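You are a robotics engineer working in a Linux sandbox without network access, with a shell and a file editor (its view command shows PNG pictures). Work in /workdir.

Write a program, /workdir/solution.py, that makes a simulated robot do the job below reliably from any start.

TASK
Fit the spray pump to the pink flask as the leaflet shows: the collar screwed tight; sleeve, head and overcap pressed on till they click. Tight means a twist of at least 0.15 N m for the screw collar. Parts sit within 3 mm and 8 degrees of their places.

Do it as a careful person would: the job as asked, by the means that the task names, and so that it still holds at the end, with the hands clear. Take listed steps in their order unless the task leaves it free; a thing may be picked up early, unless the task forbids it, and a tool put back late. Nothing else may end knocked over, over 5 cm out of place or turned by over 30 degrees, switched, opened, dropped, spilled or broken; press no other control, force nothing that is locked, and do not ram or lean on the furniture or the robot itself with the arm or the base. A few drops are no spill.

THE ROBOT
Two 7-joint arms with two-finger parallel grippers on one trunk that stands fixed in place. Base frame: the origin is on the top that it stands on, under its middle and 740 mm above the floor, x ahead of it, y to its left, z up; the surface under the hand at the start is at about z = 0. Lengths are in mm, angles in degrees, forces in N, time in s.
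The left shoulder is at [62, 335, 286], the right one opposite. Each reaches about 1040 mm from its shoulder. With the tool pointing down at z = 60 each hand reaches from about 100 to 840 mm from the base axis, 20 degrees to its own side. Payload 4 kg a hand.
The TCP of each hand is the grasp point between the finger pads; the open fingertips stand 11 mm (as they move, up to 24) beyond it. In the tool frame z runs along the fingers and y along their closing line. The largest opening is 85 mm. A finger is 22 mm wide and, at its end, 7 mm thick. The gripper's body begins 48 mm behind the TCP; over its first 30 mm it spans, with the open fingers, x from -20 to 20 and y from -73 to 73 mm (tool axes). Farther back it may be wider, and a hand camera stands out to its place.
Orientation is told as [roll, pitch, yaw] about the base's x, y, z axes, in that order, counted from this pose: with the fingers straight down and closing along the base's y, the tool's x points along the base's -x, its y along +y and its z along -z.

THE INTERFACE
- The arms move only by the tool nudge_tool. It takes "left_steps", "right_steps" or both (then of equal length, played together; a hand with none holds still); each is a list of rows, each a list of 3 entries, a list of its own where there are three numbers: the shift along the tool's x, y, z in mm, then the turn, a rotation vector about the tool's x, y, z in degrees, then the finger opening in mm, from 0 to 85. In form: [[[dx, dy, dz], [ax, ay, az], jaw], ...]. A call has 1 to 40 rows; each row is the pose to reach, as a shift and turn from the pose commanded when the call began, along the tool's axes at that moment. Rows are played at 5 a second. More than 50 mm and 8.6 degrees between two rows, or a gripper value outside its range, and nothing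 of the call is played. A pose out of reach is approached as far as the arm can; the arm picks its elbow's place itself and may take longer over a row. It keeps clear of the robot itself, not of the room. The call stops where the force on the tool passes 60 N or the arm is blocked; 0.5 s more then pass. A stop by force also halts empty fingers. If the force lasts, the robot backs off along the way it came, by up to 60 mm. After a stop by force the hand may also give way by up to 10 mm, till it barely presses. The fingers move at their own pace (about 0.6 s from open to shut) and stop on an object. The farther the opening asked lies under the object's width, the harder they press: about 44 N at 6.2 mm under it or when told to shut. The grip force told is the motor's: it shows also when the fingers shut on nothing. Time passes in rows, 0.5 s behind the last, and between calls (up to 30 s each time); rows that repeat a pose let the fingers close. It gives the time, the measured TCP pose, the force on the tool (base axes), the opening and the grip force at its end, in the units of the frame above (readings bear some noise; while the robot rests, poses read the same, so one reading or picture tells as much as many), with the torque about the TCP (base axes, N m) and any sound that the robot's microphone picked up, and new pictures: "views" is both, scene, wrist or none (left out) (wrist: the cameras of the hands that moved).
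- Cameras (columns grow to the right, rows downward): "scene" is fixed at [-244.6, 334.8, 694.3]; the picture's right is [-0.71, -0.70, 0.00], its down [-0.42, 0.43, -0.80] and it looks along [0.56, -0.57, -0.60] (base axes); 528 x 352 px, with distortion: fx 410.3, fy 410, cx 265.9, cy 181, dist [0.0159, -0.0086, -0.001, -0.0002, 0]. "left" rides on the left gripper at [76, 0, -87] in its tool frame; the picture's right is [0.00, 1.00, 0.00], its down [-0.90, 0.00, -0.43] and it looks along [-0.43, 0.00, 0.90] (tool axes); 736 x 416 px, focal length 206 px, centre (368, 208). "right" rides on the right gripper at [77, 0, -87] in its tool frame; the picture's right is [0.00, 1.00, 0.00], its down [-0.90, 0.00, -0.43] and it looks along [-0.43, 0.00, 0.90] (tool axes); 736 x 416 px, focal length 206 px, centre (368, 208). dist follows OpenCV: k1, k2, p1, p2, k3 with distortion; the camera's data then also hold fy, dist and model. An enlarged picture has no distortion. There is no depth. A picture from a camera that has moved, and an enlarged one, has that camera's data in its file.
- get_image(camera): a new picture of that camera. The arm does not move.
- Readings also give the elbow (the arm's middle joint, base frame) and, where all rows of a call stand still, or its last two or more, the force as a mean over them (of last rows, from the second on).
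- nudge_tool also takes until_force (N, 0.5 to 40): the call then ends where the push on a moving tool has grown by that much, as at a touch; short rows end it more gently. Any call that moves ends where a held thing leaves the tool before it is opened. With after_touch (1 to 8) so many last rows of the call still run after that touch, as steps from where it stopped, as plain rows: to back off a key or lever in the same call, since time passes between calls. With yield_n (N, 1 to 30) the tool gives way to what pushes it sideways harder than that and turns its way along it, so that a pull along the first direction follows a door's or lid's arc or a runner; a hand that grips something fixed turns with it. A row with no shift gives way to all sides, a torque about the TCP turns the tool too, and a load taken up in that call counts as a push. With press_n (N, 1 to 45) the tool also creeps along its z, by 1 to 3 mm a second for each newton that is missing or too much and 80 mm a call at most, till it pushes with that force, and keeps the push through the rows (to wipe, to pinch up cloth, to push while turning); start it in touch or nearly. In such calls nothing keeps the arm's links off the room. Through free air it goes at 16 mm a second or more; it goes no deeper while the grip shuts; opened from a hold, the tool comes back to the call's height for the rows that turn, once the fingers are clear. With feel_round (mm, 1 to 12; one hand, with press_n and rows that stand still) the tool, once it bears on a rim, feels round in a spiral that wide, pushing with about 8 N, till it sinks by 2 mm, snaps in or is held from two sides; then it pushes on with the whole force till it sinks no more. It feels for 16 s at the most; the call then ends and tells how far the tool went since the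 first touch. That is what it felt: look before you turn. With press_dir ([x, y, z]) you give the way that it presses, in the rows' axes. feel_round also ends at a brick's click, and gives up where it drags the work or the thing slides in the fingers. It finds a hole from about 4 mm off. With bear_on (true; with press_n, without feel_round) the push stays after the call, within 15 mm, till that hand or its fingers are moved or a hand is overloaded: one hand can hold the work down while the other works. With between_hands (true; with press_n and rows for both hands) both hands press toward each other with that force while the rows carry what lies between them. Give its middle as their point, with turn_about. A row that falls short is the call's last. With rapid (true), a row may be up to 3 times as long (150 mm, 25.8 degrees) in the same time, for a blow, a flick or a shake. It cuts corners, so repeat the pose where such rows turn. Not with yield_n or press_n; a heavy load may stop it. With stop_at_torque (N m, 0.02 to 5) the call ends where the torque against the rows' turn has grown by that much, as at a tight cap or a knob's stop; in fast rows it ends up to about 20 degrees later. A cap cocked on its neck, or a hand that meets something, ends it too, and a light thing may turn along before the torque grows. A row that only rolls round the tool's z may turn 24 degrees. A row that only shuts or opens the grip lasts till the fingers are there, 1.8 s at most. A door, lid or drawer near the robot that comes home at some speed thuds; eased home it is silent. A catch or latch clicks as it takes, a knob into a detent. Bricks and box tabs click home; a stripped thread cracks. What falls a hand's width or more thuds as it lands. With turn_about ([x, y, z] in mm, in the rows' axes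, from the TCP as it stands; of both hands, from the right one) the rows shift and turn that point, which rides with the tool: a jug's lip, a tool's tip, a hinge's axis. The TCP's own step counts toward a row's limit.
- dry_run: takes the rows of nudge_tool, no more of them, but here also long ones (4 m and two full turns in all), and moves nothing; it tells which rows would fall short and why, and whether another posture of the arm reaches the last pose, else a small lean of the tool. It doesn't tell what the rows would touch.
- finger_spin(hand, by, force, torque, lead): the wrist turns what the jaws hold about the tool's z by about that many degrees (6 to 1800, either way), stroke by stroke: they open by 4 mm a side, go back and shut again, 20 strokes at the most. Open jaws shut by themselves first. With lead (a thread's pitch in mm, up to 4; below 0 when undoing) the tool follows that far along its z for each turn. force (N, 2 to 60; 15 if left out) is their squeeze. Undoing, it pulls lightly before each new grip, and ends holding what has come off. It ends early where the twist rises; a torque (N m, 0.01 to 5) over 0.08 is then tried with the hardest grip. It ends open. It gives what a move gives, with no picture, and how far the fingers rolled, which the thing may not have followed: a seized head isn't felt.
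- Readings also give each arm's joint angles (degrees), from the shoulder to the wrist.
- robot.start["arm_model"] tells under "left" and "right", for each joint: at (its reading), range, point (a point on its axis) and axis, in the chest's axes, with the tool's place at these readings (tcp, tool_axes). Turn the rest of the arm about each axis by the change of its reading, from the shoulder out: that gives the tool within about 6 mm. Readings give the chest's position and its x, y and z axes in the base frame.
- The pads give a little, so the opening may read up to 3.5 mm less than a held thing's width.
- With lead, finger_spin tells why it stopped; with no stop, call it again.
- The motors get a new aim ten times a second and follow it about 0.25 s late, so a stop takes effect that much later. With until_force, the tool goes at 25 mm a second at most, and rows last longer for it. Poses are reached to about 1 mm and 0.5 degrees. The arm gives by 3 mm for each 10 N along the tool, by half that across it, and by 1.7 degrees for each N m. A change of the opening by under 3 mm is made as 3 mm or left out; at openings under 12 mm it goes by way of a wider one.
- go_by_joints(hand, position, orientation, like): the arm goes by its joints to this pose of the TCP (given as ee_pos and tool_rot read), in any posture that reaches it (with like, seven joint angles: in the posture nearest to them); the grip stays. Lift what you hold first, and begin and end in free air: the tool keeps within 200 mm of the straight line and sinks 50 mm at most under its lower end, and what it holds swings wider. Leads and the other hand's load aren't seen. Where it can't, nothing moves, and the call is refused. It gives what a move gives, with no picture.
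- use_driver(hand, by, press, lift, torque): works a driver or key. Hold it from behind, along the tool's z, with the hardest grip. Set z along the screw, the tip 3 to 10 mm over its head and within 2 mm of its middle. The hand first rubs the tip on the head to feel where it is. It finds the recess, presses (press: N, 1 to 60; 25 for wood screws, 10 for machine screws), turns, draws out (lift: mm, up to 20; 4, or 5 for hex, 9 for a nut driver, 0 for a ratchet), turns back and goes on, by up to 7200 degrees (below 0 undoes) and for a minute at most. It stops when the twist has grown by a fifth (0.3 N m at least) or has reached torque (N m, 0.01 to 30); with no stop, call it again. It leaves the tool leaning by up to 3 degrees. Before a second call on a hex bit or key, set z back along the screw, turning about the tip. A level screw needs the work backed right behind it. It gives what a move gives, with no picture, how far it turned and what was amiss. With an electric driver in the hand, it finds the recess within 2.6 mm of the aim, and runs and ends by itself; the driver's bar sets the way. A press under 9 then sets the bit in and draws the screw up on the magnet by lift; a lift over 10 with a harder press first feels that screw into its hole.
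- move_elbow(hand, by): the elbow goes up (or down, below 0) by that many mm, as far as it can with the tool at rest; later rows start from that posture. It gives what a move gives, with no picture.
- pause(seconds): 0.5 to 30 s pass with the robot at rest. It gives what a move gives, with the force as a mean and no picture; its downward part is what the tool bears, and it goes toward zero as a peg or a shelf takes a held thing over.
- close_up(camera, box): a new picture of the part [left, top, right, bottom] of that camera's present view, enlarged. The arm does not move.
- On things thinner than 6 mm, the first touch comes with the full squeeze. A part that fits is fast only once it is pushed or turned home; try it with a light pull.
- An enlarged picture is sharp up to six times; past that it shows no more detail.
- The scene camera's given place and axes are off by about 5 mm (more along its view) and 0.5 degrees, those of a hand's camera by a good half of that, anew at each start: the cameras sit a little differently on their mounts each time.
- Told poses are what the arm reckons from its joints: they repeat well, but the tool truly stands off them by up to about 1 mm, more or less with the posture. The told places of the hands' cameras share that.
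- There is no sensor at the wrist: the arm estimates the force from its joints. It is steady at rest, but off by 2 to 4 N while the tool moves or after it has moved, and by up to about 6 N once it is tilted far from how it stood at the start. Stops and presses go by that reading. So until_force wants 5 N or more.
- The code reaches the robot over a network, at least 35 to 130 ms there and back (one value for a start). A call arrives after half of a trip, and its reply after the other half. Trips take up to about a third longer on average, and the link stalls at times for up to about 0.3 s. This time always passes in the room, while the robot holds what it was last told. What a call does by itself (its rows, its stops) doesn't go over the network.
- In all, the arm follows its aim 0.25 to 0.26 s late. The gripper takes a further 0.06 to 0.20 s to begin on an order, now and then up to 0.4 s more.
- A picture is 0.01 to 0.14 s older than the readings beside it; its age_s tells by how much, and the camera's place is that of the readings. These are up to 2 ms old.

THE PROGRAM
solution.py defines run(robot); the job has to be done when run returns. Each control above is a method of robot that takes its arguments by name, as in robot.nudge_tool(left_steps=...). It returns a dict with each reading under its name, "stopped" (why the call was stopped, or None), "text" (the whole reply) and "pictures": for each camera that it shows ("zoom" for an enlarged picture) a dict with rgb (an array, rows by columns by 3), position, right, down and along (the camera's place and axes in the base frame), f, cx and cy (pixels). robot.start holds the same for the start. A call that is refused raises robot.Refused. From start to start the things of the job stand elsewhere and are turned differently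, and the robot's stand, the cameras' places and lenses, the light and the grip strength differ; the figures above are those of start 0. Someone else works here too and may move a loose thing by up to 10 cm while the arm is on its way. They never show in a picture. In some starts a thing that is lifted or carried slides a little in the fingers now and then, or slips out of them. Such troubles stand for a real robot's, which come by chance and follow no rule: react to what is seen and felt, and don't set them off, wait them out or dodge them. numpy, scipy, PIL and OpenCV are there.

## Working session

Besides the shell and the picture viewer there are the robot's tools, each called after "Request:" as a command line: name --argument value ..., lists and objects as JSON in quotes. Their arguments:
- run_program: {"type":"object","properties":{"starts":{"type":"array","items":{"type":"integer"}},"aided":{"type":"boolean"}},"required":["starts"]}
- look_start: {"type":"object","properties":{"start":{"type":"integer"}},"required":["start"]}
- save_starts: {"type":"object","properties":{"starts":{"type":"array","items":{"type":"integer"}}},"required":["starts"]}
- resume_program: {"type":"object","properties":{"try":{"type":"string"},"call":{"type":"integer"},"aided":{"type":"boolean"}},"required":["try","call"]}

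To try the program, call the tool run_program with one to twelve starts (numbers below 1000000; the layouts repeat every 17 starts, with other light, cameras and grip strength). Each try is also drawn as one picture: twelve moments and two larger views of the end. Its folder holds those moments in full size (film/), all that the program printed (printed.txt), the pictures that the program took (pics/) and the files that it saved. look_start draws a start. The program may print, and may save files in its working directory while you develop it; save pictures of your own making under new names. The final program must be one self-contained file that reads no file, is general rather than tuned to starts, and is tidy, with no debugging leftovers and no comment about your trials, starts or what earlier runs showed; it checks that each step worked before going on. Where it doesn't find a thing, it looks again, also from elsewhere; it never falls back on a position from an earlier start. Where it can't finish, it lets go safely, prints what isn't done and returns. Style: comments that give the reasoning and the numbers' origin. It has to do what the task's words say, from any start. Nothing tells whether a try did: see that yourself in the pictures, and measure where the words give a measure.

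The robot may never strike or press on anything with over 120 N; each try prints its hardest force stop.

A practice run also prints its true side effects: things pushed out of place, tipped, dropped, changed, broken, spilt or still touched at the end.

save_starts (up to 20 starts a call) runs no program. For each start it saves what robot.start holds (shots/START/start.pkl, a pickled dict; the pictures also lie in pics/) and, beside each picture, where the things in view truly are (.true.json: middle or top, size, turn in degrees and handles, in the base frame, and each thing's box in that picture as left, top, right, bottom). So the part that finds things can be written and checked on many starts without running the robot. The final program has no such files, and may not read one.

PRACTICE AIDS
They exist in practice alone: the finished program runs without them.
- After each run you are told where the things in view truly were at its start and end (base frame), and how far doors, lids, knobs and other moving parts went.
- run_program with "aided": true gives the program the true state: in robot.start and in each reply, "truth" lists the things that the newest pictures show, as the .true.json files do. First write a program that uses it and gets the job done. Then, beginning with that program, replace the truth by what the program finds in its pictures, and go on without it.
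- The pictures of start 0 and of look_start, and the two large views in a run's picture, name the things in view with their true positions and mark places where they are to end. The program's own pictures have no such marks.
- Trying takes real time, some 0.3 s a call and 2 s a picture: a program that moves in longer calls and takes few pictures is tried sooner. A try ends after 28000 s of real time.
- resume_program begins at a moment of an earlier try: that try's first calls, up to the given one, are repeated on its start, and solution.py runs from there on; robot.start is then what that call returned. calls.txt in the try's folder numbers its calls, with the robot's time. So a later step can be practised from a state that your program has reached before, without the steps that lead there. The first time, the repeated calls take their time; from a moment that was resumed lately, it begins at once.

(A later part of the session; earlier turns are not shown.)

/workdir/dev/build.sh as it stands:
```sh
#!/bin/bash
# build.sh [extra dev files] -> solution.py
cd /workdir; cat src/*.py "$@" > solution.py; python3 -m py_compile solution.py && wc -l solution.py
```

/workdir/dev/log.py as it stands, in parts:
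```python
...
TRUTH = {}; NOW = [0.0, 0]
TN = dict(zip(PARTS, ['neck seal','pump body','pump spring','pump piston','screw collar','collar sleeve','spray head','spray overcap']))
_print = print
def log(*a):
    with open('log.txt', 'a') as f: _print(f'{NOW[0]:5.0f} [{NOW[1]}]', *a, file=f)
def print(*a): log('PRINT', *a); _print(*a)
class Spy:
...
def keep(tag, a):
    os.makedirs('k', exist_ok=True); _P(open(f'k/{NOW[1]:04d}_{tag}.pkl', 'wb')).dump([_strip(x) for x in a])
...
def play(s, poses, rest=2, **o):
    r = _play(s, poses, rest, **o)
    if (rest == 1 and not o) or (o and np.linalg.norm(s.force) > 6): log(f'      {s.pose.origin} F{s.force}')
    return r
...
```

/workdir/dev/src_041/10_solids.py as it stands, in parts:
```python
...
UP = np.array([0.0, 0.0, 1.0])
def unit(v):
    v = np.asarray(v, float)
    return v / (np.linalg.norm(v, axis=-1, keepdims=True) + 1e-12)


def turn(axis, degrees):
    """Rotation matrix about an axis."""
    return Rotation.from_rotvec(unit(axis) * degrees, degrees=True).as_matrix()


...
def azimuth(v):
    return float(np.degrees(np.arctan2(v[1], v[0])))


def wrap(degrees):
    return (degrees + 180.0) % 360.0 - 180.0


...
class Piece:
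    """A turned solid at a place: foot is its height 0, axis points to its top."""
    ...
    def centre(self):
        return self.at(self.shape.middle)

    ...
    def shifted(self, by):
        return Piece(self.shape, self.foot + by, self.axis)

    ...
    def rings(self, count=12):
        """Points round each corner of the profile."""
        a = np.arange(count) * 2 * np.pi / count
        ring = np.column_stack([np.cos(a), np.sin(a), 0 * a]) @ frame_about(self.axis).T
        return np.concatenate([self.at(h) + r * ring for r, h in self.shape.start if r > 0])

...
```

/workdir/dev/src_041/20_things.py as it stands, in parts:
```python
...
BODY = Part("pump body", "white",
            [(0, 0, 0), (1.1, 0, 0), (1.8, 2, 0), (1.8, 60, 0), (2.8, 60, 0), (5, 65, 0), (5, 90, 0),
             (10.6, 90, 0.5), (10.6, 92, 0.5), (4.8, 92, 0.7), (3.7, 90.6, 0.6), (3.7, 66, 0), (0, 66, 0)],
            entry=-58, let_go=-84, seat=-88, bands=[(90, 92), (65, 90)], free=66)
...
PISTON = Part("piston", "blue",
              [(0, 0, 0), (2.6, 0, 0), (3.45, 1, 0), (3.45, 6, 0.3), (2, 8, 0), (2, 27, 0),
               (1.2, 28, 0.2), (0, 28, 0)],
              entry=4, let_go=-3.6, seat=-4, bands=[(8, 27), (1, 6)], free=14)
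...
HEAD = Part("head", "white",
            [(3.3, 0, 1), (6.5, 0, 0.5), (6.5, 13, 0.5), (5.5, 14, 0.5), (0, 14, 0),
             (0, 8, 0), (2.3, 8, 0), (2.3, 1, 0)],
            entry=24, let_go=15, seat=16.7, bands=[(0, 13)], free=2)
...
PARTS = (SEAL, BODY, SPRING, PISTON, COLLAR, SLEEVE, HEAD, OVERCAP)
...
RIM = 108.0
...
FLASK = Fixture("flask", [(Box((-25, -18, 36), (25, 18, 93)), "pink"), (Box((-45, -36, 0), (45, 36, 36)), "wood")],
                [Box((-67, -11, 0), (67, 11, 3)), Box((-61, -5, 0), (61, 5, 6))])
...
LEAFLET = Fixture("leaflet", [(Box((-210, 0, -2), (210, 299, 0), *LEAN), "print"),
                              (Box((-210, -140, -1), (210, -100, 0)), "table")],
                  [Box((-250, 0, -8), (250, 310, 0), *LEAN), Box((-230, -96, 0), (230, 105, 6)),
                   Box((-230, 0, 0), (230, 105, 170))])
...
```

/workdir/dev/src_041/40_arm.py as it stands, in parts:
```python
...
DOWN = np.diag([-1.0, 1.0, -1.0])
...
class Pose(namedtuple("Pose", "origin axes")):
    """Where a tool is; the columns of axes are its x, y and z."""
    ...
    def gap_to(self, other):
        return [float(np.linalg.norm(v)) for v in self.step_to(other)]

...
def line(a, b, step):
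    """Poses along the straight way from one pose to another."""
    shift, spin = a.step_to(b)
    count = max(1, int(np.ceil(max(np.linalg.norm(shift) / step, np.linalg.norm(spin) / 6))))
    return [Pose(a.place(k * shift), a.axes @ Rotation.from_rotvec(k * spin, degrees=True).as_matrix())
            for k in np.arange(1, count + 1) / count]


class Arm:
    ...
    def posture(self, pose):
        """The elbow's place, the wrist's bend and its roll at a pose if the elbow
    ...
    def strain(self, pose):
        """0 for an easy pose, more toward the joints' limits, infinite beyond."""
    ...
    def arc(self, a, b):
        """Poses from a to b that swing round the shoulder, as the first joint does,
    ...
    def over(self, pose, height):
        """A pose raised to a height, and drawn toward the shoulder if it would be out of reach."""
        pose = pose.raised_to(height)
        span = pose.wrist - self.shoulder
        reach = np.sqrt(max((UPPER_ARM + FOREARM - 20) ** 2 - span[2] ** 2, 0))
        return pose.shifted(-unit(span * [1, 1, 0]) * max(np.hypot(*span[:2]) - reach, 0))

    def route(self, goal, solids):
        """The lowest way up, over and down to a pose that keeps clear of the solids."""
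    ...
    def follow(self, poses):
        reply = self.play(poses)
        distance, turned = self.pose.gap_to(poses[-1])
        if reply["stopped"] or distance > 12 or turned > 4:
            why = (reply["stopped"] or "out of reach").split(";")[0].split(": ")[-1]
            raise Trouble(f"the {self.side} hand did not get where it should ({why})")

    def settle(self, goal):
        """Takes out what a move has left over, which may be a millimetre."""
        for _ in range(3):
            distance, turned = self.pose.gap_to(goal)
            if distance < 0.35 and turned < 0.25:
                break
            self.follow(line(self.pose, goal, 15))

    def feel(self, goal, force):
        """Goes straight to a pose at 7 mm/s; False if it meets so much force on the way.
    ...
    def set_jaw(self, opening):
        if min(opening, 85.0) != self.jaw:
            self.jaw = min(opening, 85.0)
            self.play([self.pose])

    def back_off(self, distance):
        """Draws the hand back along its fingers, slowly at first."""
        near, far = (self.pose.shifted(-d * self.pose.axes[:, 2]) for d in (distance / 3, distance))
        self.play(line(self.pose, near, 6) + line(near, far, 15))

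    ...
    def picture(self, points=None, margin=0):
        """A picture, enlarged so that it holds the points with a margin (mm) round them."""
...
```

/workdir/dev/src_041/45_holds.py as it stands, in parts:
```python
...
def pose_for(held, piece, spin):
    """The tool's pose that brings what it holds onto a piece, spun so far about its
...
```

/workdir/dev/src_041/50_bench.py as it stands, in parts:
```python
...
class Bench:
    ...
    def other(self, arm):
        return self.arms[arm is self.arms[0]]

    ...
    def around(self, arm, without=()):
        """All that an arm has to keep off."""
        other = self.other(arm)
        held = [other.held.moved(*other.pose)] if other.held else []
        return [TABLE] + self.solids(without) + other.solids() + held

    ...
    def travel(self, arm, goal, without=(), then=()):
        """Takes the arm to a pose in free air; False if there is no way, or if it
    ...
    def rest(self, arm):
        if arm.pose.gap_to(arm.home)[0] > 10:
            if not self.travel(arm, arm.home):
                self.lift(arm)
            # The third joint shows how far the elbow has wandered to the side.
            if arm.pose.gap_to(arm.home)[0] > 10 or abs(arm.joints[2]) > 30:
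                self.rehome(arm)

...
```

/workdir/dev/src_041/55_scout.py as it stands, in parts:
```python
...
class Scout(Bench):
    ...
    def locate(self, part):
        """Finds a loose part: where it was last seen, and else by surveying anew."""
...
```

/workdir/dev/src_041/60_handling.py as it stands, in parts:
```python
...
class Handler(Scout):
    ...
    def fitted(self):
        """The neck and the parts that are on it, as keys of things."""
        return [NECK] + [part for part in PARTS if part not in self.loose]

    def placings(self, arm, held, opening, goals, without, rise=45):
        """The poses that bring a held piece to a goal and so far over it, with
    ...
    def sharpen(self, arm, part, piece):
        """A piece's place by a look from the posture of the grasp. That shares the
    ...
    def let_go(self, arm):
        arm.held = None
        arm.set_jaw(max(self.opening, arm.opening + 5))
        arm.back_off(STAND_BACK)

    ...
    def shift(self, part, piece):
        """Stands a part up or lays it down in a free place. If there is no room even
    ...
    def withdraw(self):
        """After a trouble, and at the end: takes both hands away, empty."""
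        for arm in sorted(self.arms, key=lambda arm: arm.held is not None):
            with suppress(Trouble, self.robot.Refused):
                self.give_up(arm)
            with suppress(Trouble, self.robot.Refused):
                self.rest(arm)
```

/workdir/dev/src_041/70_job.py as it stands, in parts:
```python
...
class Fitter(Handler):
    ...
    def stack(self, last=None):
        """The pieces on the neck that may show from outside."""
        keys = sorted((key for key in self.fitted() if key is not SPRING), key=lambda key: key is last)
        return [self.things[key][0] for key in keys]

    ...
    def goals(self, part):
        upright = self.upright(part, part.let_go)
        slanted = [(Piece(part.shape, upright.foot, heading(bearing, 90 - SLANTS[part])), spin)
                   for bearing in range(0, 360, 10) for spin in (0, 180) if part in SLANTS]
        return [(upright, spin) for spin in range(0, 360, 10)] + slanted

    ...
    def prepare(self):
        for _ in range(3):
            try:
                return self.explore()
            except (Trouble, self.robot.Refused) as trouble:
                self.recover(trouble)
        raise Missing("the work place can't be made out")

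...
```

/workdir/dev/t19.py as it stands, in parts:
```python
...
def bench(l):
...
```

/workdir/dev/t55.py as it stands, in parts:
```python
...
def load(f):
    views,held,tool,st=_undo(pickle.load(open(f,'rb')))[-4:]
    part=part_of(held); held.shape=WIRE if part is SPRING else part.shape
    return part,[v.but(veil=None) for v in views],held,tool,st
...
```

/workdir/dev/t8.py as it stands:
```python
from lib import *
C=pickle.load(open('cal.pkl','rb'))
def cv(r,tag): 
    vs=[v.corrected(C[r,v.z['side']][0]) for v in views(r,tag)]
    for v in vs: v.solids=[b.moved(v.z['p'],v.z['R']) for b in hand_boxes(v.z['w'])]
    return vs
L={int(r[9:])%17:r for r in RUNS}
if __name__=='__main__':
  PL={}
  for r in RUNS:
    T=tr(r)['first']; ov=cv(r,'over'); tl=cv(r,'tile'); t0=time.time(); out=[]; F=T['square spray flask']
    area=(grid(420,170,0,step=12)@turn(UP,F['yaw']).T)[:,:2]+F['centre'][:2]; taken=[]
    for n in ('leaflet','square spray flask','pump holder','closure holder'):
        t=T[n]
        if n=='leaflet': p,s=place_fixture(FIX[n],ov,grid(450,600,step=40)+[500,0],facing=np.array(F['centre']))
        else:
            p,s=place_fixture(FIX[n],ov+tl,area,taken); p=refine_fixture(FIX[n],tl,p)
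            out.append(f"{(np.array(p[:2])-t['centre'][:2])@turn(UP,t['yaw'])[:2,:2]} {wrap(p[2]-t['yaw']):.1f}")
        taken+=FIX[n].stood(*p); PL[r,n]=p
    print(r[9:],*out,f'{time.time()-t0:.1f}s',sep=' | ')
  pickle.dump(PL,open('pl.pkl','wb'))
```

```bash
cd /workdir/dev; cat > t64.py <<'E'
from t19 import *
def case(l,p,side,held,opening,start):
    b,P=bench(l)
    for q in PARTS[:PARTS.index(p)]: b.loose.remove(q); b.things[q]=[Piece(q.shape,b.rim+q.seat*UP)]
    del b.things[p]
    for a in b.arms: a.pose=a.home; a.elbow=a.posture(a.home)[0]
    arm=b.arms[side]; arm.held=held; arm.jaw=arm.opening=opening-10
    rise=max(piece.most[2] for piece in b.stack())+15-RIM-p.let_go
    print(l,p.name,'rise',rise,'at45',len(list(b.placings(arm,held,opening,b.goals(p),b.fitted()))))
    for c,pose in list(b.placings(arm,held,opening,b.goals(p),b.fitted(),rise))[:8]:
        out=[]
        for s in (start,arm.home):
            arm.pose=s; goal=pose.shifted(rise*UP); r=arm.route(goal,b.around(arm))
            out.append(r and len(r)); 
        why=[(h,arm.arc(arm.over(arm.pose,h),arm.over(goal,h)) is not None) for h in (goal.origin[2],400,490)]
        print('  ',round(c,1),pose.origin,round(pose.tilt),round(azimuth(pose.axes[:,2])),'xz%.1f'%pose.axes[2,0],np.round(arm.posture(pose)[1:]),out,why)
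case(11,HEAD,0,Piece(HEAD.shape,[-13,0,19.8],[1,0,0]),23,Pose(np.array([454,410.8,63]),turn(UP,20+180)@DOWN))
case(2,BODY,1,Piece(BODY.shape,[92,0,19.2],[-1,0,0]),31,Pose(np.array([421.4,100.5,66.2]),turn(UP,60+180)@DOWN))
E
OMP_NUM_THREADS=1 python3 t64.py; cd ..; python3 -c "
from PIL import Image
a=[Image.open(f'runs/041_start31/pics/{n}_zoom.png') for n in (395,398)]
m=Image.new('RGB',(1472,416))
for i,x in enumerate(a): m.paste(x,(736*i,0))
m.save('pics/m.png')"
```

```text
11 head rise 24.000004879225656 at45 2
   4.2 [300.   69.8 136. ] 90 -90 xz1.0 [  84. -150.] [40, None] [(np.float64(160.00000487919965), True), (400, True), (490, True)]
   4.8 [300.    68.84 137.35] 86 -90 xz1.0 [  81. -152.] [None, None] [(np.float64(161.34951571268994), True), (400, True), (490, True)]
2 pump body rise 101.00001555703065 at45 3
   3.0 [350.  -69.2 116. ] 90 90 xz-1.0 [ 87. -20.] [30, 19] [(np.float64(217.00001555684662), True), (400, True), (490, True)]
   3.3 [335.29 -37.66 116.  ] 90 -40 xz-1.0 [100. -14.] [None, None] [(np.float64(217.00001555684662), True), (400, False), (490, False)]
```

View /workdir/pics/m.png

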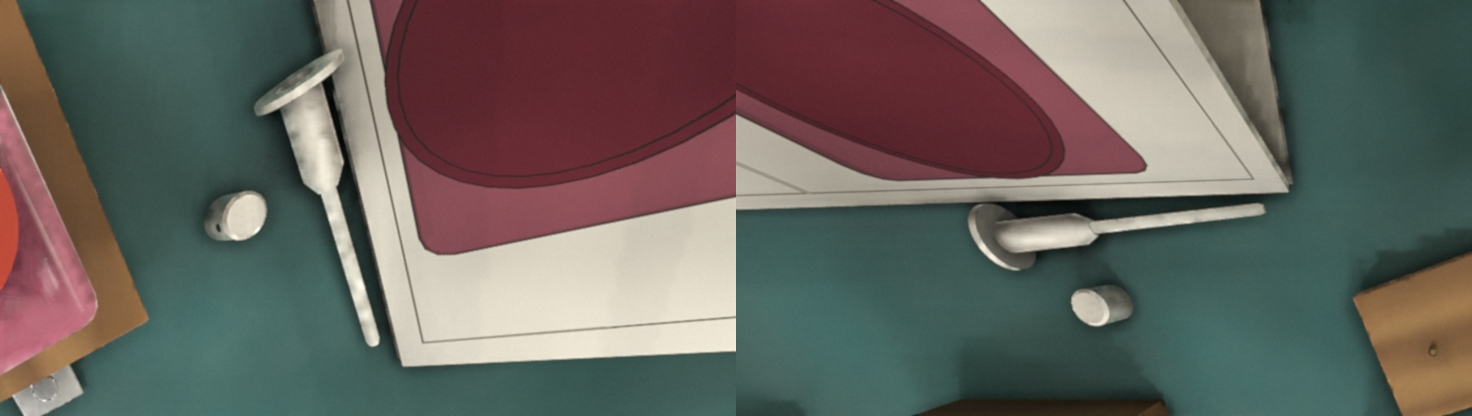

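```bash
cd /workdir; sed -n '/^def evidence/,$p' src/35_finding.py | sed -n '12,200p'; sed -n '/^def refine(/,/^def support/p' src/30_sight.py
```

```text
        marks = np.where(mask, 1, np.where(coloured(view, "table"), -1, -0.2))
        view.cache[colour] = cv2.GaussianBlur(marks.astype(np.float32), (0, 0), 1.5)
    return view.cache[colour]


def agreement(views, colour, points):
    """For each point, the mean evidence for a colour in the views that have it in the picture."""
    values, seen = np.sum([sampled(view, evidence(view, colour), points) for view in views], axis=0)
    return values / (seen + 0.3)


def place_fixture(fixture, views, area, taken=(), facing=None):
    """Where a fixture stands within an area of points (x, y), as (x, y, yaw), and how
    well that agrees with the views. It can't stand inside solids that are taken, and
    its front, toward -y, may have to face a point."""
    def merit(places, spacing):
        c, s = np.cos(np.radians(places[:, 2:])), np.sin(np.radians(places[:, 2:]))
        total = []
        for box, colour in fixture.faces:
            x, y, z = box.surface(spacing).T
            points = np.stack([places[:, :1] + c * x - s * y, places[:, 1:2] + s * x + c * y, 0 * c + z], -1)
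            flat = points.reshape(-1, 3)
            value = agreement(views, colour, flat)
            for solid in taken:
                value[solid.distance(flat) < 0] = -1
            total.append(value.reshape(len(places), -1).mean(1))
        return np.mean(total, axis=0)

    box, colour = fixture.faces[0]
    middles = agreement(views, colour, np.column_stack([area, np.full(len(area), box.centre[2])]))
    seeds = area[np.argsort(-middles)[:max(int((middles > 0.3).sum()), 1)]]
    places = np.array([(*seed, yaw) for seed in seeds for yaw in range(0, 360, 10)], float)
    if facing is not None:
        bearing = np.degrees(np.arctan2(*(places[:, :2] - facing[:2]).T[::-1]))
        places = places[np.abs(wrap(places[:, 2] + 90 - bearing)) < 70]
    size = box.half.max()
    rough, fits = merit(places, size / 2), []
    for _ in range(4):
        start = places[np.argmax(rough)]
        fit = minimize(lambda place: -merit(place[None], size / 6)[0], start, method="Nelder-Mead",
                       options=dict(initial_simplex=start + np.vstack([np.zeros(3), np.diag([6, 6, 4])]),
                                    xatol=0.2, fatol=1e-3))
        fits.append((-fit.fun, tuple(fit.x)))
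        # The next start is a different answer, such as the same place turned end for end.
        rough[(np.linalg.norm(places[:, :2] - start[:2], axis=1) < size / 2)
              & (np.abs(wrap(places[:, 2] - start[2])) < 45)] = -9
    score, place = max(fits)
    return np.array(place), score


def refine_fixture(fixture, views, place, off=5.0):
    """The place of a fixture to about half a millimetre, by the edges of its wooden blocks.
    It may be off by so many mm to begin with."""
    def scene(x):
        boxes = fixture.stood(*(place + x))
        return [(view.behind(other for other in boxes if other is not box), box)
                for view in views for box, (_, colour) in zip(boxes, fixture.faces) if colour == "wood"]

    return place + refine(scene, [off, off, off / 2], reaches=np.geomspace(1.2 * off, 0.9, 6))


def calibrate(views, rim):
    """A camera's error on its mount and the rim's place, from its pictures of the neck;
    None if too few of them agree."""
    seen = []
    for view in views:
        neck, _ = search([view], Piece(NECK, rim), grid(12, 12, 0, step=0.3))
        if support([view], neck)[0] > 0.33:
            seen.append((view, view.project(neck.foot)))
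    # The mount is good to about 3 mm and 0.3 degrees, and each centre to 0.3 mm.
    spread = np.array([3, 3, 3, 0.3, 0.3, 0.3, 15, 15])

    def misses(x):
        return np.array([(view.corrected(x[:6]).project(rim + [*x[6:], 0]) - pixel) / view.scale(rim)
                         for view, pixel in seen])

    while len(seen) >= 4:
        x = least_squares(lambda x: np.append(misses(x) / 0.3, x / spread), np.zeros(8), method="lm").x
        worst = np.linalg.norm(misses(x), axis=1)
        if worst.max() < 1:
            x = refine(lambda x: [(view.corrected(x[:6]), Piece(NECK, rim + [*x[6:], 0])) for view, _ in seen],
                       spread, x)
            return x[:6], rim + [*x[6:], 0]
        del seen[np.argmax(worst)]
    return None
def refine(scene, spread, start=None, reaches=(0.9, 0.6, 0.4, 0.3, 0.3)):
    """Gauss-Newton fit of some numbers to the edges in the pictures.

    scene(numbers) gives pairs of a view and a piece. The numbers are expected
    at zero, give or take the spread; reaches are in mm.
    """
    spread = np.asarray(spread, float)
    x = np.zeros(len(spread)) if start is None else np.array(start, float)
    for reach in reaches:
        normal, pull = np.diag(spread ** -2), -x * spread ** -2
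        varied = [scene(x + 0.01 * step) for step in np.eye(len(x))]
        for i, (view, piece) in enumerate(scene(x)):
            small = at_scale(view, piece, 0.15)
            trace = Trace(small, piece, spacing_for(piece))
            if not len(trace.points):
                continue
            scale = small.scale(piece.centre)
            miss, clear = trace.misses(max(reach * scale, 1.5))
            miss /= scale
            base, slopes = view.project(trace.points), []
            for other_view, other in (pairs[i] for pairs in varied):
                moved = other_view.project(piece.carry(trace.points, other))
                slopes.append(((moved - base) * trace.normals).sum(1))
            slopes = np.array(slopes).T / (0.01 * view.scale(piece.centre))
            # A millimetre of clear edge is good to about 0.4 mm; strays fade out.
            weight = trace.weight * clear / (1 + (2 * miss / reach) ** 2) / 0.4 ** 2
            normal += slopes.T @ (slopes * weight[:, None])
            pull += slopes.T @ (miss * weight)
        x += np.linalg.solve(normal, pull)
    return x


def support(views, piece):
```

```bash
cd /workdir; for d in runs/041_start* runs/038_start*; do s=${d##*start}; echo "$((s%17)) $(grep -m1 survey $d/log.txt | grep -o 'leaflet\[[^]]*\]' | sed -E 's/ +/ /g')"; done | sort -n | uniq | awk '{printf "%s; ", $0}'; echo; python3 - <<'E'
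import json,glob
for l in range(17):
    for f in glob.glob(f'/workdir/shots/{l}/pics/*.true.json'):
        T=json.load(open(f)); T=T if isinstance(T,list) else T.get('things',T)
        t=[x for x in T if x['name']=='leaflet']
        if t: print(l,t[0]['centre'][:2],t[0]['yaw'],t[0].get('size'),end='; '); break
E
```

```text
0 leaflet[565.01 -60.1 271.19]; 0 leaflet[565.53 -60.71 271.98]; 1 leaflet[507.69 107.96 278.36]; 2 leaflet[ 613.45 -108.01 255.71]; 2 leaflet[610.95 -92.31 256.84]; 3 leaflet[579.27 82.38 261.88]; 4 leaflet[539.91 104.84 265.64]; 4 leaflet[541.9 106.39 266.3 ]; 5 leaflet[ 539.98 -124.32 271.72]; 6 leaflet[485.17 -13.82 275.57]; 6 leaflet[487.42 -20.83 275.46]; 7 leaflet[ 560.66 -252.52 175.86]; 7 leaflet[ 586.14 -252.76 175.5 ]; 8 leaflet[586.53 30.49 264.29]; 9 leaflet[558.05 -39.07 277.41]; 10 leaflet[621.43 -78.48 272.65]; 11 leaflet[555.1 31.92 261.71]; 11 leaflet[555.65 28.27 261.41]; 12 leaflet[612.06 20.13 277.49]; 13 leaflet[509.36 -78.56 263.39]; 14 leaflet[552.5 135.15 270.86]; 15 leaflet[586.61 84.17 266.96]; 15 leaflet[587.41 82.49 266.7 ]; 16 leaflet[570.93 4.86 275.14]; 
0 [569.0, -53.0] -88.0 [420.0, 193.0, 265.0]; 1 [508.0, 131.0] -82.0 [420.0, 193.0, 265.0]; 2 [617.0, -107.0] -104.0 [420.0, 193.0, 265.0]; 3 [580.0, 71.0] -98.0 [420.0, 193.0, 265.0]; 4 [546.0, 104.0] -95.0 [420.0, 193.0, 265.0]; 5 [547.0, -122.0] -87.0 [420.0, 193.0, 265.0]; 6 [490.0, -6.0] -85.0 [420.0, 193.0, 265.0]; 7 [587.0, -255.0] 176.0 [420.0, 193.0, 265.0]; 8 [591.0, 29.0] -96.0 [420.0, 193.0, 265.0]; 9 [562.0, -12.0] -83.0 [420.0, 193.0, 265.0]; 10 [623.0, -72.0] -87.0 [420.0, 193.0, 265.0]; 11 [559.0, 26.0] -98.0 [420.0, 193.0, 265.0]; 12 [615.0, 20.0] -83.0 [420.0, 193.0, 265.0]; 13 [514.0, -77.0] -96.0 [420.0, 193.0, 265.0]; 14 [556.0, 148.0] -88.0 [420.0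, 193.0, 265.0]; 15 [591.0, 78.0] -93.0 [420.0, 193.0, 265.0]; 16 [577.0, 11.0] -84.0 [420.0, 193.0, 265.0]; 
```

```bash
cd /workdir; grep -n "def grid" -A8 src/10_solids.py; grep -n "def surface" -A10 src/10_solids.py; cd dev; cat > pist.py <<'E'

# ---- DEV: keeps the survey tiles; tries grips on the lying piston
_rf = refine_fixture
def refine_fixture(fx, views, place, **k):
    if fx is FLASK and not os.path.exists('k/tiles'): keep('tiles', [views]); open('k/tiles', 'w')
    return _rf(fx, views, place, **k)
def run(robot):
    f = Fitter(Spy(robot)); rng = np.random.default_rng()
    f.prepare(); log('LEAF', f.places[LEAFLET], TRUTH['leaflet']['centre'], TRUTH['leaflet']['yaw'])
    try:
        f.shift(PISTON, f.locate(PISTON))
        piece = f.locate(PISTON)
    except Exception as e: log('FAIL', repr(e)); return
    arm = None
    trials = [(x, mode) for x in (25, 21.5) for mode in ('touch', 'lift', 'slow')]; rng.shuffle(trials)
    for x, mode in trials:
        try:
            t = TRUTH['pump piston']
            if arm and np.linalg.norm(np.array(t['centre'][:2]) - piece.centre[:2]) > 4 or arm and abs(wrap(t['yaw'] - yaw0)) > 900:
                f.let_go(arm); f.spots[PISTON] = [np.array(t['centre'], float)]; piece = f.locate(PISTON); arm = None
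            yaw0 = t['yaw']
            flat = unit(piece.axis * [1, 1, 0]); piece = Piece(PISTON.shape, piece.foot * [1, 1, 0] + 3.8 * UP, flat - .065 * UP)
            opts = []
            for a in f.arms:
                for s, spin in ((1, 0), (-1, 180)):
                    held = Piece(PISTON.shape, [s * x, 0, 23], [-s, 0, 0]); p = pose_for(held, piece, spin)
                    opts.append((a.strain(p) + a.pose.gap_to(p)[0] / 300 + a.pose.gap_to(p)[1] / 50, a, held, spin, p))
            for _, a, held, spin, p in sorted(opts, key=lambda o: o[0]):
                f.rest(f.other(a)); a.set_jaw(17); f.opening = 17
                if f.travel(a, p.shifted(45 * UP), without=[PISTON], then=[p]): arm = a; break
            else: log('NOWAY'); break
            piece = f.sharpen(arm, PISTON, piece); p = pose_for(held, piece, spin)
            arm.follow(line(arm.pose, p.shifted(10 * UP), 10)); arm.settle(p.shifted(10 * UP)); arm.feel(p, 7); arm.settle(p)
            z0 = arm.pose.origin[2]; arm.feel(p.shifted(-5 * UP), 6); z1, F1 = arm.pose.origin[2], arm.force[2]
            if mode == 'lift': arm.play([arm.pose.shifted(0.5 * UP)])
            if mode == 'slow': arm.set_jaw(12); arm.set_jaw(7)
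            z2 = arm.pose.origin[2]; o = arm.opening; arm.set_jaw(0)
            log('TRIAL', x, mode, f'z {z0:.1f} {z1:.1f} {z2:.1f} {arm.pose.origin[2]:.1f} F {F1:.1f} {arm.force[2]:.1f} open {o} {arm.opening} tilt {arm.pose.tilt:.1f}')
            arm.picture(piece.rings(), 10); arm.set_jaw(17); arm.back_off(45); arm.picture(piece.rings(), 10)
        except (Trouble, robot.Refused) as t: log('TROUBLE', t); f.withdraw(); arm = None; f.spots[PISTON] = [np.array(TRUTH['pump piston']['centre'], float)]; piece = f.locate(PISTON)
E
cd ..; dev/build.sh dev/log.py dev/pist.py
```

```text
74:    def surface(self, spacing):
75-        counts = np.ceil(2 * self.half / spacing).astype(int) + 1
76-        lattice = np.stack(np.meshgrid(*(np.linspace(-1, 1, n) for n in counts)), -1).reshape(-1, 3)
77-        return self.centre + (lattice[np.abs(lattice).max(1) == 1] * self.half) @ self.axes.T
78-
79-    def distance(self, points):
80-        q = np.abs((points - self.centre) @ self.axes) - self.half
81-        return np.linalg.norm(np.maximum(q, 0), axis=-1) + np.minimum(q.max(-1), 0)
82-
83-    def blocks(self, points, ends):
84-        """Which of the lines from the points to the ends pass through it."""
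2516 solution.py
```

Request:
run_program --starts '[1,4,5,7,9,14]' --aided true

```text
start 1: the program ran to its end; ended at 470 s after 290 calls; force stops 0; side effects: none; picture: runs/042_start1/film.png
truly, at the start (base frame, mm): neck seal middle [326.0, 252.0, 5.0], turned 110.0 degrees; pump body middle [261.0, 320.0, 54.0], turned -111.0 degrees; pump spring middle [157.0, 71.0, 9.0], turned 103.0 degrees; pump piston middle [211.0, 191.0, 30.0], turned -111.0 degrees; screw collar middle [211.0, 112.0, 13.0], turned -135.0 degrees; collar sleeve middle [222.0, -91.0, 11.0], turned 104.0 degrees; spray head middle [154.0, -4.0, 7.0], turned 14.0 degrees; spray overcap middle [173.0, -216.0, 21.0], turned 50.0 degrees; square spray flask middle [250.0, 0.0, 58.0], turned -90.0 degrees; leaflet middle [508.0, 131.0, 133.0], turned -82.0 degrees; pump holder middle [236.0, 257.0, 41.0], turned -111.0 degrees; closure holder middle [240.0, -220.0, 9.0], turned -90.0 degrees
truly, at the end (base frame, mm): neck seal middle [326.0, 252.0, 5.0], turned 110.0 degrees; pump body middle [261.0, 320.0, 54.0], turned -111.0 degrees; pump piston middle [370.0, -220.0, 3.0], turned 173.0 degrees; screw collar middle [211.0, 112.0, 13.0], turned -135.0 degrees; collar sleeve middle [222.0, -91.0, 11.0], turned 104.0 degrees; spray head middle [154.0, -4.0, 7.0], turned 14.0 degrees; spray overcap middle [173.0, -216.0, 21.0], turned 50.0 degrees; closure holder middle [240.0, -220.0, 9.0], turned -90.0 degrees; square spray flask middle [250.0, 0.0, 58.0], turned -90.0 degrees; leaflet middle [508.0, 131.0, 133.0], turned -82.0 degrees

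start 4: the program ran to its end; ended at 365 s after 252 calls; force stops 0; side effects: none; picture: runs/042_start4/film.png
truly, at the start (base frame, mm): neck seal middle [370.0, 267.0, 5.0], turned 78.0 degrees; pump body middle [207.0, 300.0, 54.0], turned -74.0 degrees; pump spring middle [330.0, 294.0, 9.0], turned -178.0 degrees; pump piston middle [244.0, 167.0, 30.0], turned -74.0 degrees; screw collar middle [221.0, 80.0, 13.0], turned 73.0 degrees; collar sleeve middle [232.0, -293.0, 11.0], turned 112.0 degrees; spray head middle [341.0, 55.0, 7.0], turned -102.0 degrees; spray overcap middle [360.0, -150.0, 21.0], turned 70.0 degrees; square spray flask middle [300.0, 0.0, 58.0], turned -90.0 degrees; leaflet middle [546.0, 104.0, 133.0], turned -95.0 degrees; pump holder middle [225.0, 234.0, 41.0], turned -74.0 degrees; closure holder middle [290.0, -220.0, 9.0], turned -90.0 degrees
truly, at the end (base frame, mm): neck seal middle [370.0, 267.0, 5.0], turned 78.0 degrees; pump body middle [207.0, 301.0, 54.0], turned -74.0 degrees; pump spring middle [330.0, 294.0, 9.0], turned -178.0 degrees; pump piston middle [358.0, 159.0, 3.0], turned 98.0 degrees; screw collar middle [221.0, 80.0, 13.0], turned 73.0 degrees; collar sleeve middle [232.0, -293.0, 11.0], turned 112.0 degrees; spray head middle [341.0, 55.0, 7.0], turned -102.0 degrees; spray overcap middle [360.0, -150.0, 21.0], turned 70.0 degrees; pump holder middle [225.0, 234.0, 41.0], turned -74.0 degrees; square spray flask middle [300.0, 0.0, 58.0], turned -90.0 degrees; leaflet middle [546.0, 104.0, 133.0], turned -95.0 degrees; closure holder middle [290.0, -220.0, 9.0], turned -90.0 degrees

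start 5: the program ran to its end; ended at 173 s after 109 calls; force stops 0; side effects: none; picture: runs/042_start5/film.png
truly, at the start (base frame, mm): neck seal middle [228.0, -76.0, 5.0], turned -111.0 degrees; pump body middle [205.0, 169.0, 54.0], turned -117.0 degrees; pump spring middle [359.0, 146.0, 9.0], turned -109.0 degrees; screw collar middle [388.0, -306.0, 17.0], turned -46.0 degrees; collar sleeve middle [218.0, -354.0, 11.0], turned 125.0 degrees; spray head middle [262.0, -399.0, 7.0], turned -40.0 degrees; spray overcap middle [235.0, -163.0, 21.0], turned -77.0 degrees; leaflet middle [547.0, -122.0, 133.0], turned -87.0 degrees; square spray flask middle [300.0, -50.0, 58.0], turned -90.0 degrees; closure holder middle [342.0, -289.0, 9.0], turned -89.0 degrees
truly, at the end (base frame, mm): pump body middle [206.0, 169.0, 54.0], turned -117.0 degrees; pump spring middle [359.0, 146.0, 9.0], turned -109.0 degrees; pump piston middle [129.0, 17.0, 14.0], turned -104.0 degrees; screw collar middle [388.0, -306.0, 17.0], turned -46.0 degrees; collar sleeve middle [218.0, -354.0, 11.0], turned 125.0 degrees; spray head middle [262.0, -399.0, 7.0], turned -40.0 degrees; pump holder middle [174.0, 108.0, 41.0], turned -117.0 degrees; square spray flask middle [300.0, -50.0, 58.0], turned -90.0 degrees; closure holder middle [342.0, -289.0, 9.0], turned -89.0 degrees; leaflet middle [547.0, -122.0, 133.0], turned -87.0 degrees

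start 7: the program ran to its end; ended at 388 s after 257 calls; force stops 0; side effects: none; picture: runs/042_start7/film.png
truly, at the start (base frame, mm): neck seal middle [577.0, 37.0, 5.0], turned 99.0 degrees; pump body middle [875.0, -22.0, 54.0], turned -174.0 degrees; pump spring middle [692.0, -55.0, 9.0], turned -24.0 degrees; pump piston middle [738.0, -37.0, 30.0], turned -174.0 degrees; screw collar middle [715.0, 51.0, 13.0], turned -129.0 degrees; collar sleeve middle [524.0, -108.0, 11.0], turned -102.0 degrees; spray head middle [526.0, -12.0, 7.0], turned -124.0 degrees; spray overcap middle [291.0, -110.0, 21.0], turned -158.0 degrees; leaflet middle [587.0, -255.0, 133.0], turned 176.0 degrees; closure holder middle [380.0, -40.0, 9.0], turned -180.0 degrees; square spray flask middle [600.0, -50.0, 58.0], turned 180.0 degrees
truly, at the end (base frame, mm): neck seal middle [577.0, 37.0, 5.0], turned 99.0 degrees; pump body middle [875.0, -22.0, 54.0], turned -174.0 degrees; pump spring middle [692.0, -55.0, 9.0], turned -24.0 degrees; pump piston middle [315.0, 76.0, 3.0], turned -26.0 degrees; screw collar middle [715.0, 51.0, 13.0], turned -129.0 degrees; collar sleeve middle [524.0, -108.0, 11.0], turned -102.0 degrees; spray head middle [526.0, -12.0, 7.0], turned -124.0 degrees; spray overcap middle [291.0, -110.0, 21.0], turned -158.0 degrees; closure holder middle [380.0, -40.0, 9.0], turned -180.0 degrees; square spray flask middle [600.0, -50.0, 58.0], turned 180.0 degrees; leaflet middle [587.0, -255.0, 133.0], turned 176.0 degrees

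start 9: the program ran to its end; ended at 327 s after 225 calls; force stops 1, the hardest at 75 N; side effects: none; picture: runs/042_start9/film.png
truly, at the start (base frame, mm): neck seal middle [394.0, 169.0, 5.0], turned 45.0 degrees; pump body middle [261.0, 244.0, 54.0], turned -92.0 degrees; pump piston middle [256.0, 106.0, 30.0], turned -92.0 degrees; screw collar middle [413.0, -335.0, 13.0], turned 45.0 degrees; collar sleeve middle [255.0, 10.0, 11.0], turned 48.0 degrees; spray head middle [312.0, 45.0, 7.0], turned -94.0 degrees; spray overcap middle [357.0, -141.0, 21.0], turned -50.0 degrees; leaflet middle [562.0, -12.0, 133.0], turned -83.0 degrees; square spray flask middle [350.0, -50.0, 58.0], turned -90.0 degrees; closure holder middle [314.0, -246.0, 9.0], turned -88.0 degrees; pump holder middle [258.0, 176.0, 41.0], turned -92.0 degrees
truly, at the end (base frame, mm): neck seal middle [394.0, 169.0, 5.0], turned 45.0 degrees; pump body middle [261.0, 244.0, 54.0], turned -92.0 degrees; pump piston middle [385.0, 77.0, 3.0], turned 37.0 degrees; screw collar middle [413.0, -335.0, 13.0], turned 45.0 degrees; collar sleeve middle [255.0, 10.0, 11.0], turned 48.0 degrees; spray head middle [312.0, 45.0, 7.0], turned -94.0 degrees; spray overcap middle [357.0, -141.0, 21.0], turned -50.0 degrees; square spray flask middle [350.0, -50.0, 58.0], turned -90.0 degrees; pump holder middle [258.0, 176.0, 41.0], turned -92.0 degrees; leaflet middle [562.0, -12.0, 133.0], turned -83.0 degrees; closure holder middle [314.0, -246.0, 9.0], turned -88.0 degrees

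start 14: the program ran to its end; ended at 477 s after 294 calls; force stops 1, the hardest at 60 N; side effects: none; picture: runs/042_start14/film.png
truly, at the start (base frame, mm): neck seal middle [410.0, 323.0, 5.0], turned -106.0 degrees; pump body middle [308.0, 314.0, 54.0], turned -76.0 degrees; pump piston middle [341.0, 179.0, 30.0], turned -76.0 degrees; screw collar middle [288.0, 111.0, 13.0], turned 103.0 degrees; collar sleeve middle [278.0, -239.0, 11.0], turned 123.0 degrees; spray head middle [429.0, 13.0, 7.0], turned -92.0 degrees; spray overcap middle [340.0, -116.0, 19.0], turned 104.0 degrees; square spray flask middle [350.0, 50.0, 58.0], turned -90.0 degrees; leaflet middle [556.0, 148.0, 133.0], turned -88.0 degrees; closure holder middle [436.0, -188.0, 9.0], turned -71.0 degrees; pump holder middle [324.0, 247.0, 41.0], turned -76.0 degrees
truly, at the end (base frame, mm): neck seal middle [410.0, 323.0, 5.0], turned -106.0 degrees; pump body middle [308.0, 314.0, 54.0], turned -76.0 degrees; pump piston middle [176.0, 230.0, 3.0], turned 100.0 degrees; screw collar middle [288.0, 111.0, 13.0], turned 103.0 degrees; spray head middle [429.0, 13.0, 7.0], turned -92.0 degrees; spray overcap middle [340.0, -116.0, 19.0], turned 104.0 degrees; pump holder middle [324.0, 247.0, 41.0], turned -76.0 degrees; square spray flask middle [350.0, 50.0, 58.0], turned -90.0 degrees; leaflet middle [556.0, 148.0, 133.0], turned -88.0 degrees
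```

```bash
cd /workdir; grep -E "TRIAL|LEAF|TROUBLE|FAIL|limit" runs/042_start*/log.txt | cut -c1-220 | head -150
```

```text
runs/042_start1/log.txt:  119 [80] LEAF [499.82 120.03 278.32] [508.0, 131.0, 133.0] -82.0
runs/042_start1/log.txt:  217 [133] TRIAL 25 lift z 25.0 24.9 24.9 27.0 F 2.9 4.1 open 16.7 0.0 tilt 3.9
runs/042_start1/log.txt:  269 [165] TRIAL 21.5 lift z 24.9 24.8 24.8 25.0 F 1.7 0.6 open 16.7 0.0 tilt 3.6
runs/042_start1/log.txt:  320 [197] TRIAL 21.5 slow z 25.6 24.7 24.7 27.6 F 1.2 5.5 open 6.1 0.0 tilt 3.8
runs/042_start1/log.txt:  365 [224] TRIAL 21.5 touch z 25.3 24.7 24.7 27.3 F -1.0 5.2 open 16.7 0.0 tilt 3.8
runs/042_start1/log.txt:  414 [254] TRIAL 25 touch z 25.7 24.8 24.8 27.1 F 1.0 4.9 open 16.7 0.0 tilt 3.9
runs/042_start1/log.txt:  466 [286] TRIAL 25 slow z 25.2 24.6 24.6 27.4 F 2.0 4.3 open 8.2 0.0 tilt 3.8
runs/042_start14/log.txt:  117 [79] LEAF [553.59 149.46 271.28] [556.0, 148.0, 133.0] -88.0
runs/042_start14/log.txt:  224 [136] TRIAL 21.5 lift z 25.4 25.4 25.4 28.0 F 0.1 2.9 open 16.8 0.0 tilt 3.8
runs/042_start14/log.txt:  277 [169] TRIAL 25 slow z 25.4 25.5 25.5 25.4 F -0.7 -1.9 open 8.0 0.0 tilt 3.5
runs/042_start14/log.txt:  325 [200] TRIAL 25 lift z 25.4 25.4 25.2 27.8 F 0.6 1.7 open 16.8 0.0 tilt 3.7
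runs/042_start14/log.txt:  376 [232] TRIAL 21.5 slow z 25.6 25.6 25.7 27.7 F -0.9 2.7 open 6.0 0.0 tilt 4.1
runs/042_start14/log.txt:  426 [263]    ! nudge_tool stopped in row 1 (right hand): the force on the tool passed its limit at 60 N (the readings are from after the stop); the commanded pose is now the measured one
runs/042_start14/log.txt:  426 [263] TRIAL 25 touch z 25.4 25.3 25.3 27.6 F -0.9 -2.2 open 16.8 0.0 tilt 3.6
runs/042_start14/log.txt:  473 [290] TRIAL 21.5 touch z 25.5 25.4 25.4 28.3 F -0.2 4.5 open 16.8 0.0 tilt 3.8
runs/042_start4/log.txt:  116 [82] LEAF [541.44 106.76 265.82] [546.0, 104.0, 133.0] -95.0
runs/042_start4/log.txt:  227 [143] TRIAL 25 touch z 24.9 24.8 24.8 24.8 F 0.4 -0.2 open 16.8 3.6 tilt 3.9
runs/042_start4/log.txt:  248 [161] TRIAL 21.5 lift z 25.5 24.8 24.8 24.8 F 2.8 1.9 open 16.8 3.6 tilt 3.9
runs/042_start4/log.txt:  267 [178] TRIAL 21.5 touch z 25.0 24.8 24.8 25.0 F 1.1 0.8 open 16.8 4.0 tilt 4.1
runs/042_start4/log.txt:  290 [197] TRIAL 25 slow z 25.1 25.0 25.0 27.2 F 0.1 3.3 open 8.1 0.0 tilt 3.7
runs/042_start4/log.txt:  339 [229] TRIAL 25 lift z 25.1 24.9 24.9 24.9 F 0.9 0.9 open 16.8 3.6 tilt 3.7
runs/042_start4/log.txt:  361 [248] TRIAL 21.5 slow z 25.4 24.8 24.9 24.9 F 1.4 0.8 open 6.0 4.0 tilt 3.3
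runs/042_start5/log.txt:  122 [83] LEAF [ 544.39 -109.58  273.08] [547.0, -122.0, 133.0] -87.0
runs/042_start5/log.txt:  173 [109] FAIL Trouble('the right hand did not get where it should (the held thing left the tool)')
runs/042_start7/log.txt:  135 [88] LEAF [ 562.06 -253.04  176.09] [587.0, -255.0, 133.0] 176.0
runs/042_start7/log.txt:  239 [144] TRIAL 25 touch z 25.0 24.8 24.8 25.0 F -0.3 -0.3 open 16.8 3.2 tilt 3.6
runs/042_start7/log.txt:  263 [163] TRIAL 25 slow z 25.8 24.7 24.8 25.0 F -0.6 -0.5 open 6.0 3.2 tilt 3.9
runs/042_start7/log.txt:  284 [180] TRIAL 21.5 touch z 25.4 24.9 24.9 24.8 F -0.4 -0.7 open 16.8 3.6 tilt 3.9
runs/042_start7/log.txt:  308 [199] TRIAL 21.5 slow z 25.4 24.8 24.8 27.2 F 1.0 4.2 open 6.0 0.0 tilt 3.9
runs/042_start7/log.txt:  346 [226] TRIAL 21.5 lift z 25.1 24.9 24.9 27.4 F 0.8 4.2 open 16.8 0.0 tilt 3.7
runs/042_start7/log.txt:  384 [253] TRIAL 25 lift z 24.8 24.8 24.8 24.8 F 0.1 0.2 open 16.8 3.6 tilt 3.4
runs/042_start9/log.txt:  115 [79] LEAF [558.1  -37.05 277.3 ] [562.0, -12.0, 133.0] -83.0
runs/042_start9/log.txt:  226 [136] TRIAL 21.5 lift z 25.5 25.2 25.2 25.1 F -0.2 0.0 open 16.8 4.0 tilt 3.7
runs/042_start9/log.txt:  246 [154] TRIAL 21.5 slow z 25.3 25.3 25.3 25.3 F 1.7 0.2 open 6.0 3.6 tilt 4.1
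runs/042_start9/log.txt:  266 [171] TRIAL 25 touch z 25.2 25.0 25.0 25.1 F -0.8 -2.7 open 16.8 3.6 tilt 3.5
runs/042_start9/log.txt:  286 [189] TRIAL 25 slow z 25.1 25.1 25.2 25.1 F 0.8 -1.3 open 6.0 3.6 tilt 3.6
runs/042_start9/log.txt:  306 [206] TRIAL 21.5 touch z 25.4 25.3 25.3 25.5 F -1.4 -0.6 open 16.8 3.6 tilt 4.0
runs/042_start9/log.txt:  323 [221]    ! nudge_tool stopped in row 2 (left hand): the force on the tool passed its limit at 75 N (the readings are from after the stop); the commanded pose is now the measured one
runs/042_start9/log.txt:  323 [221] TRIAL 25 lift z 25.2 25.2 25.2 27.3 F 3.1 5.9 open 16.8 0.0 tilt 3.8
```

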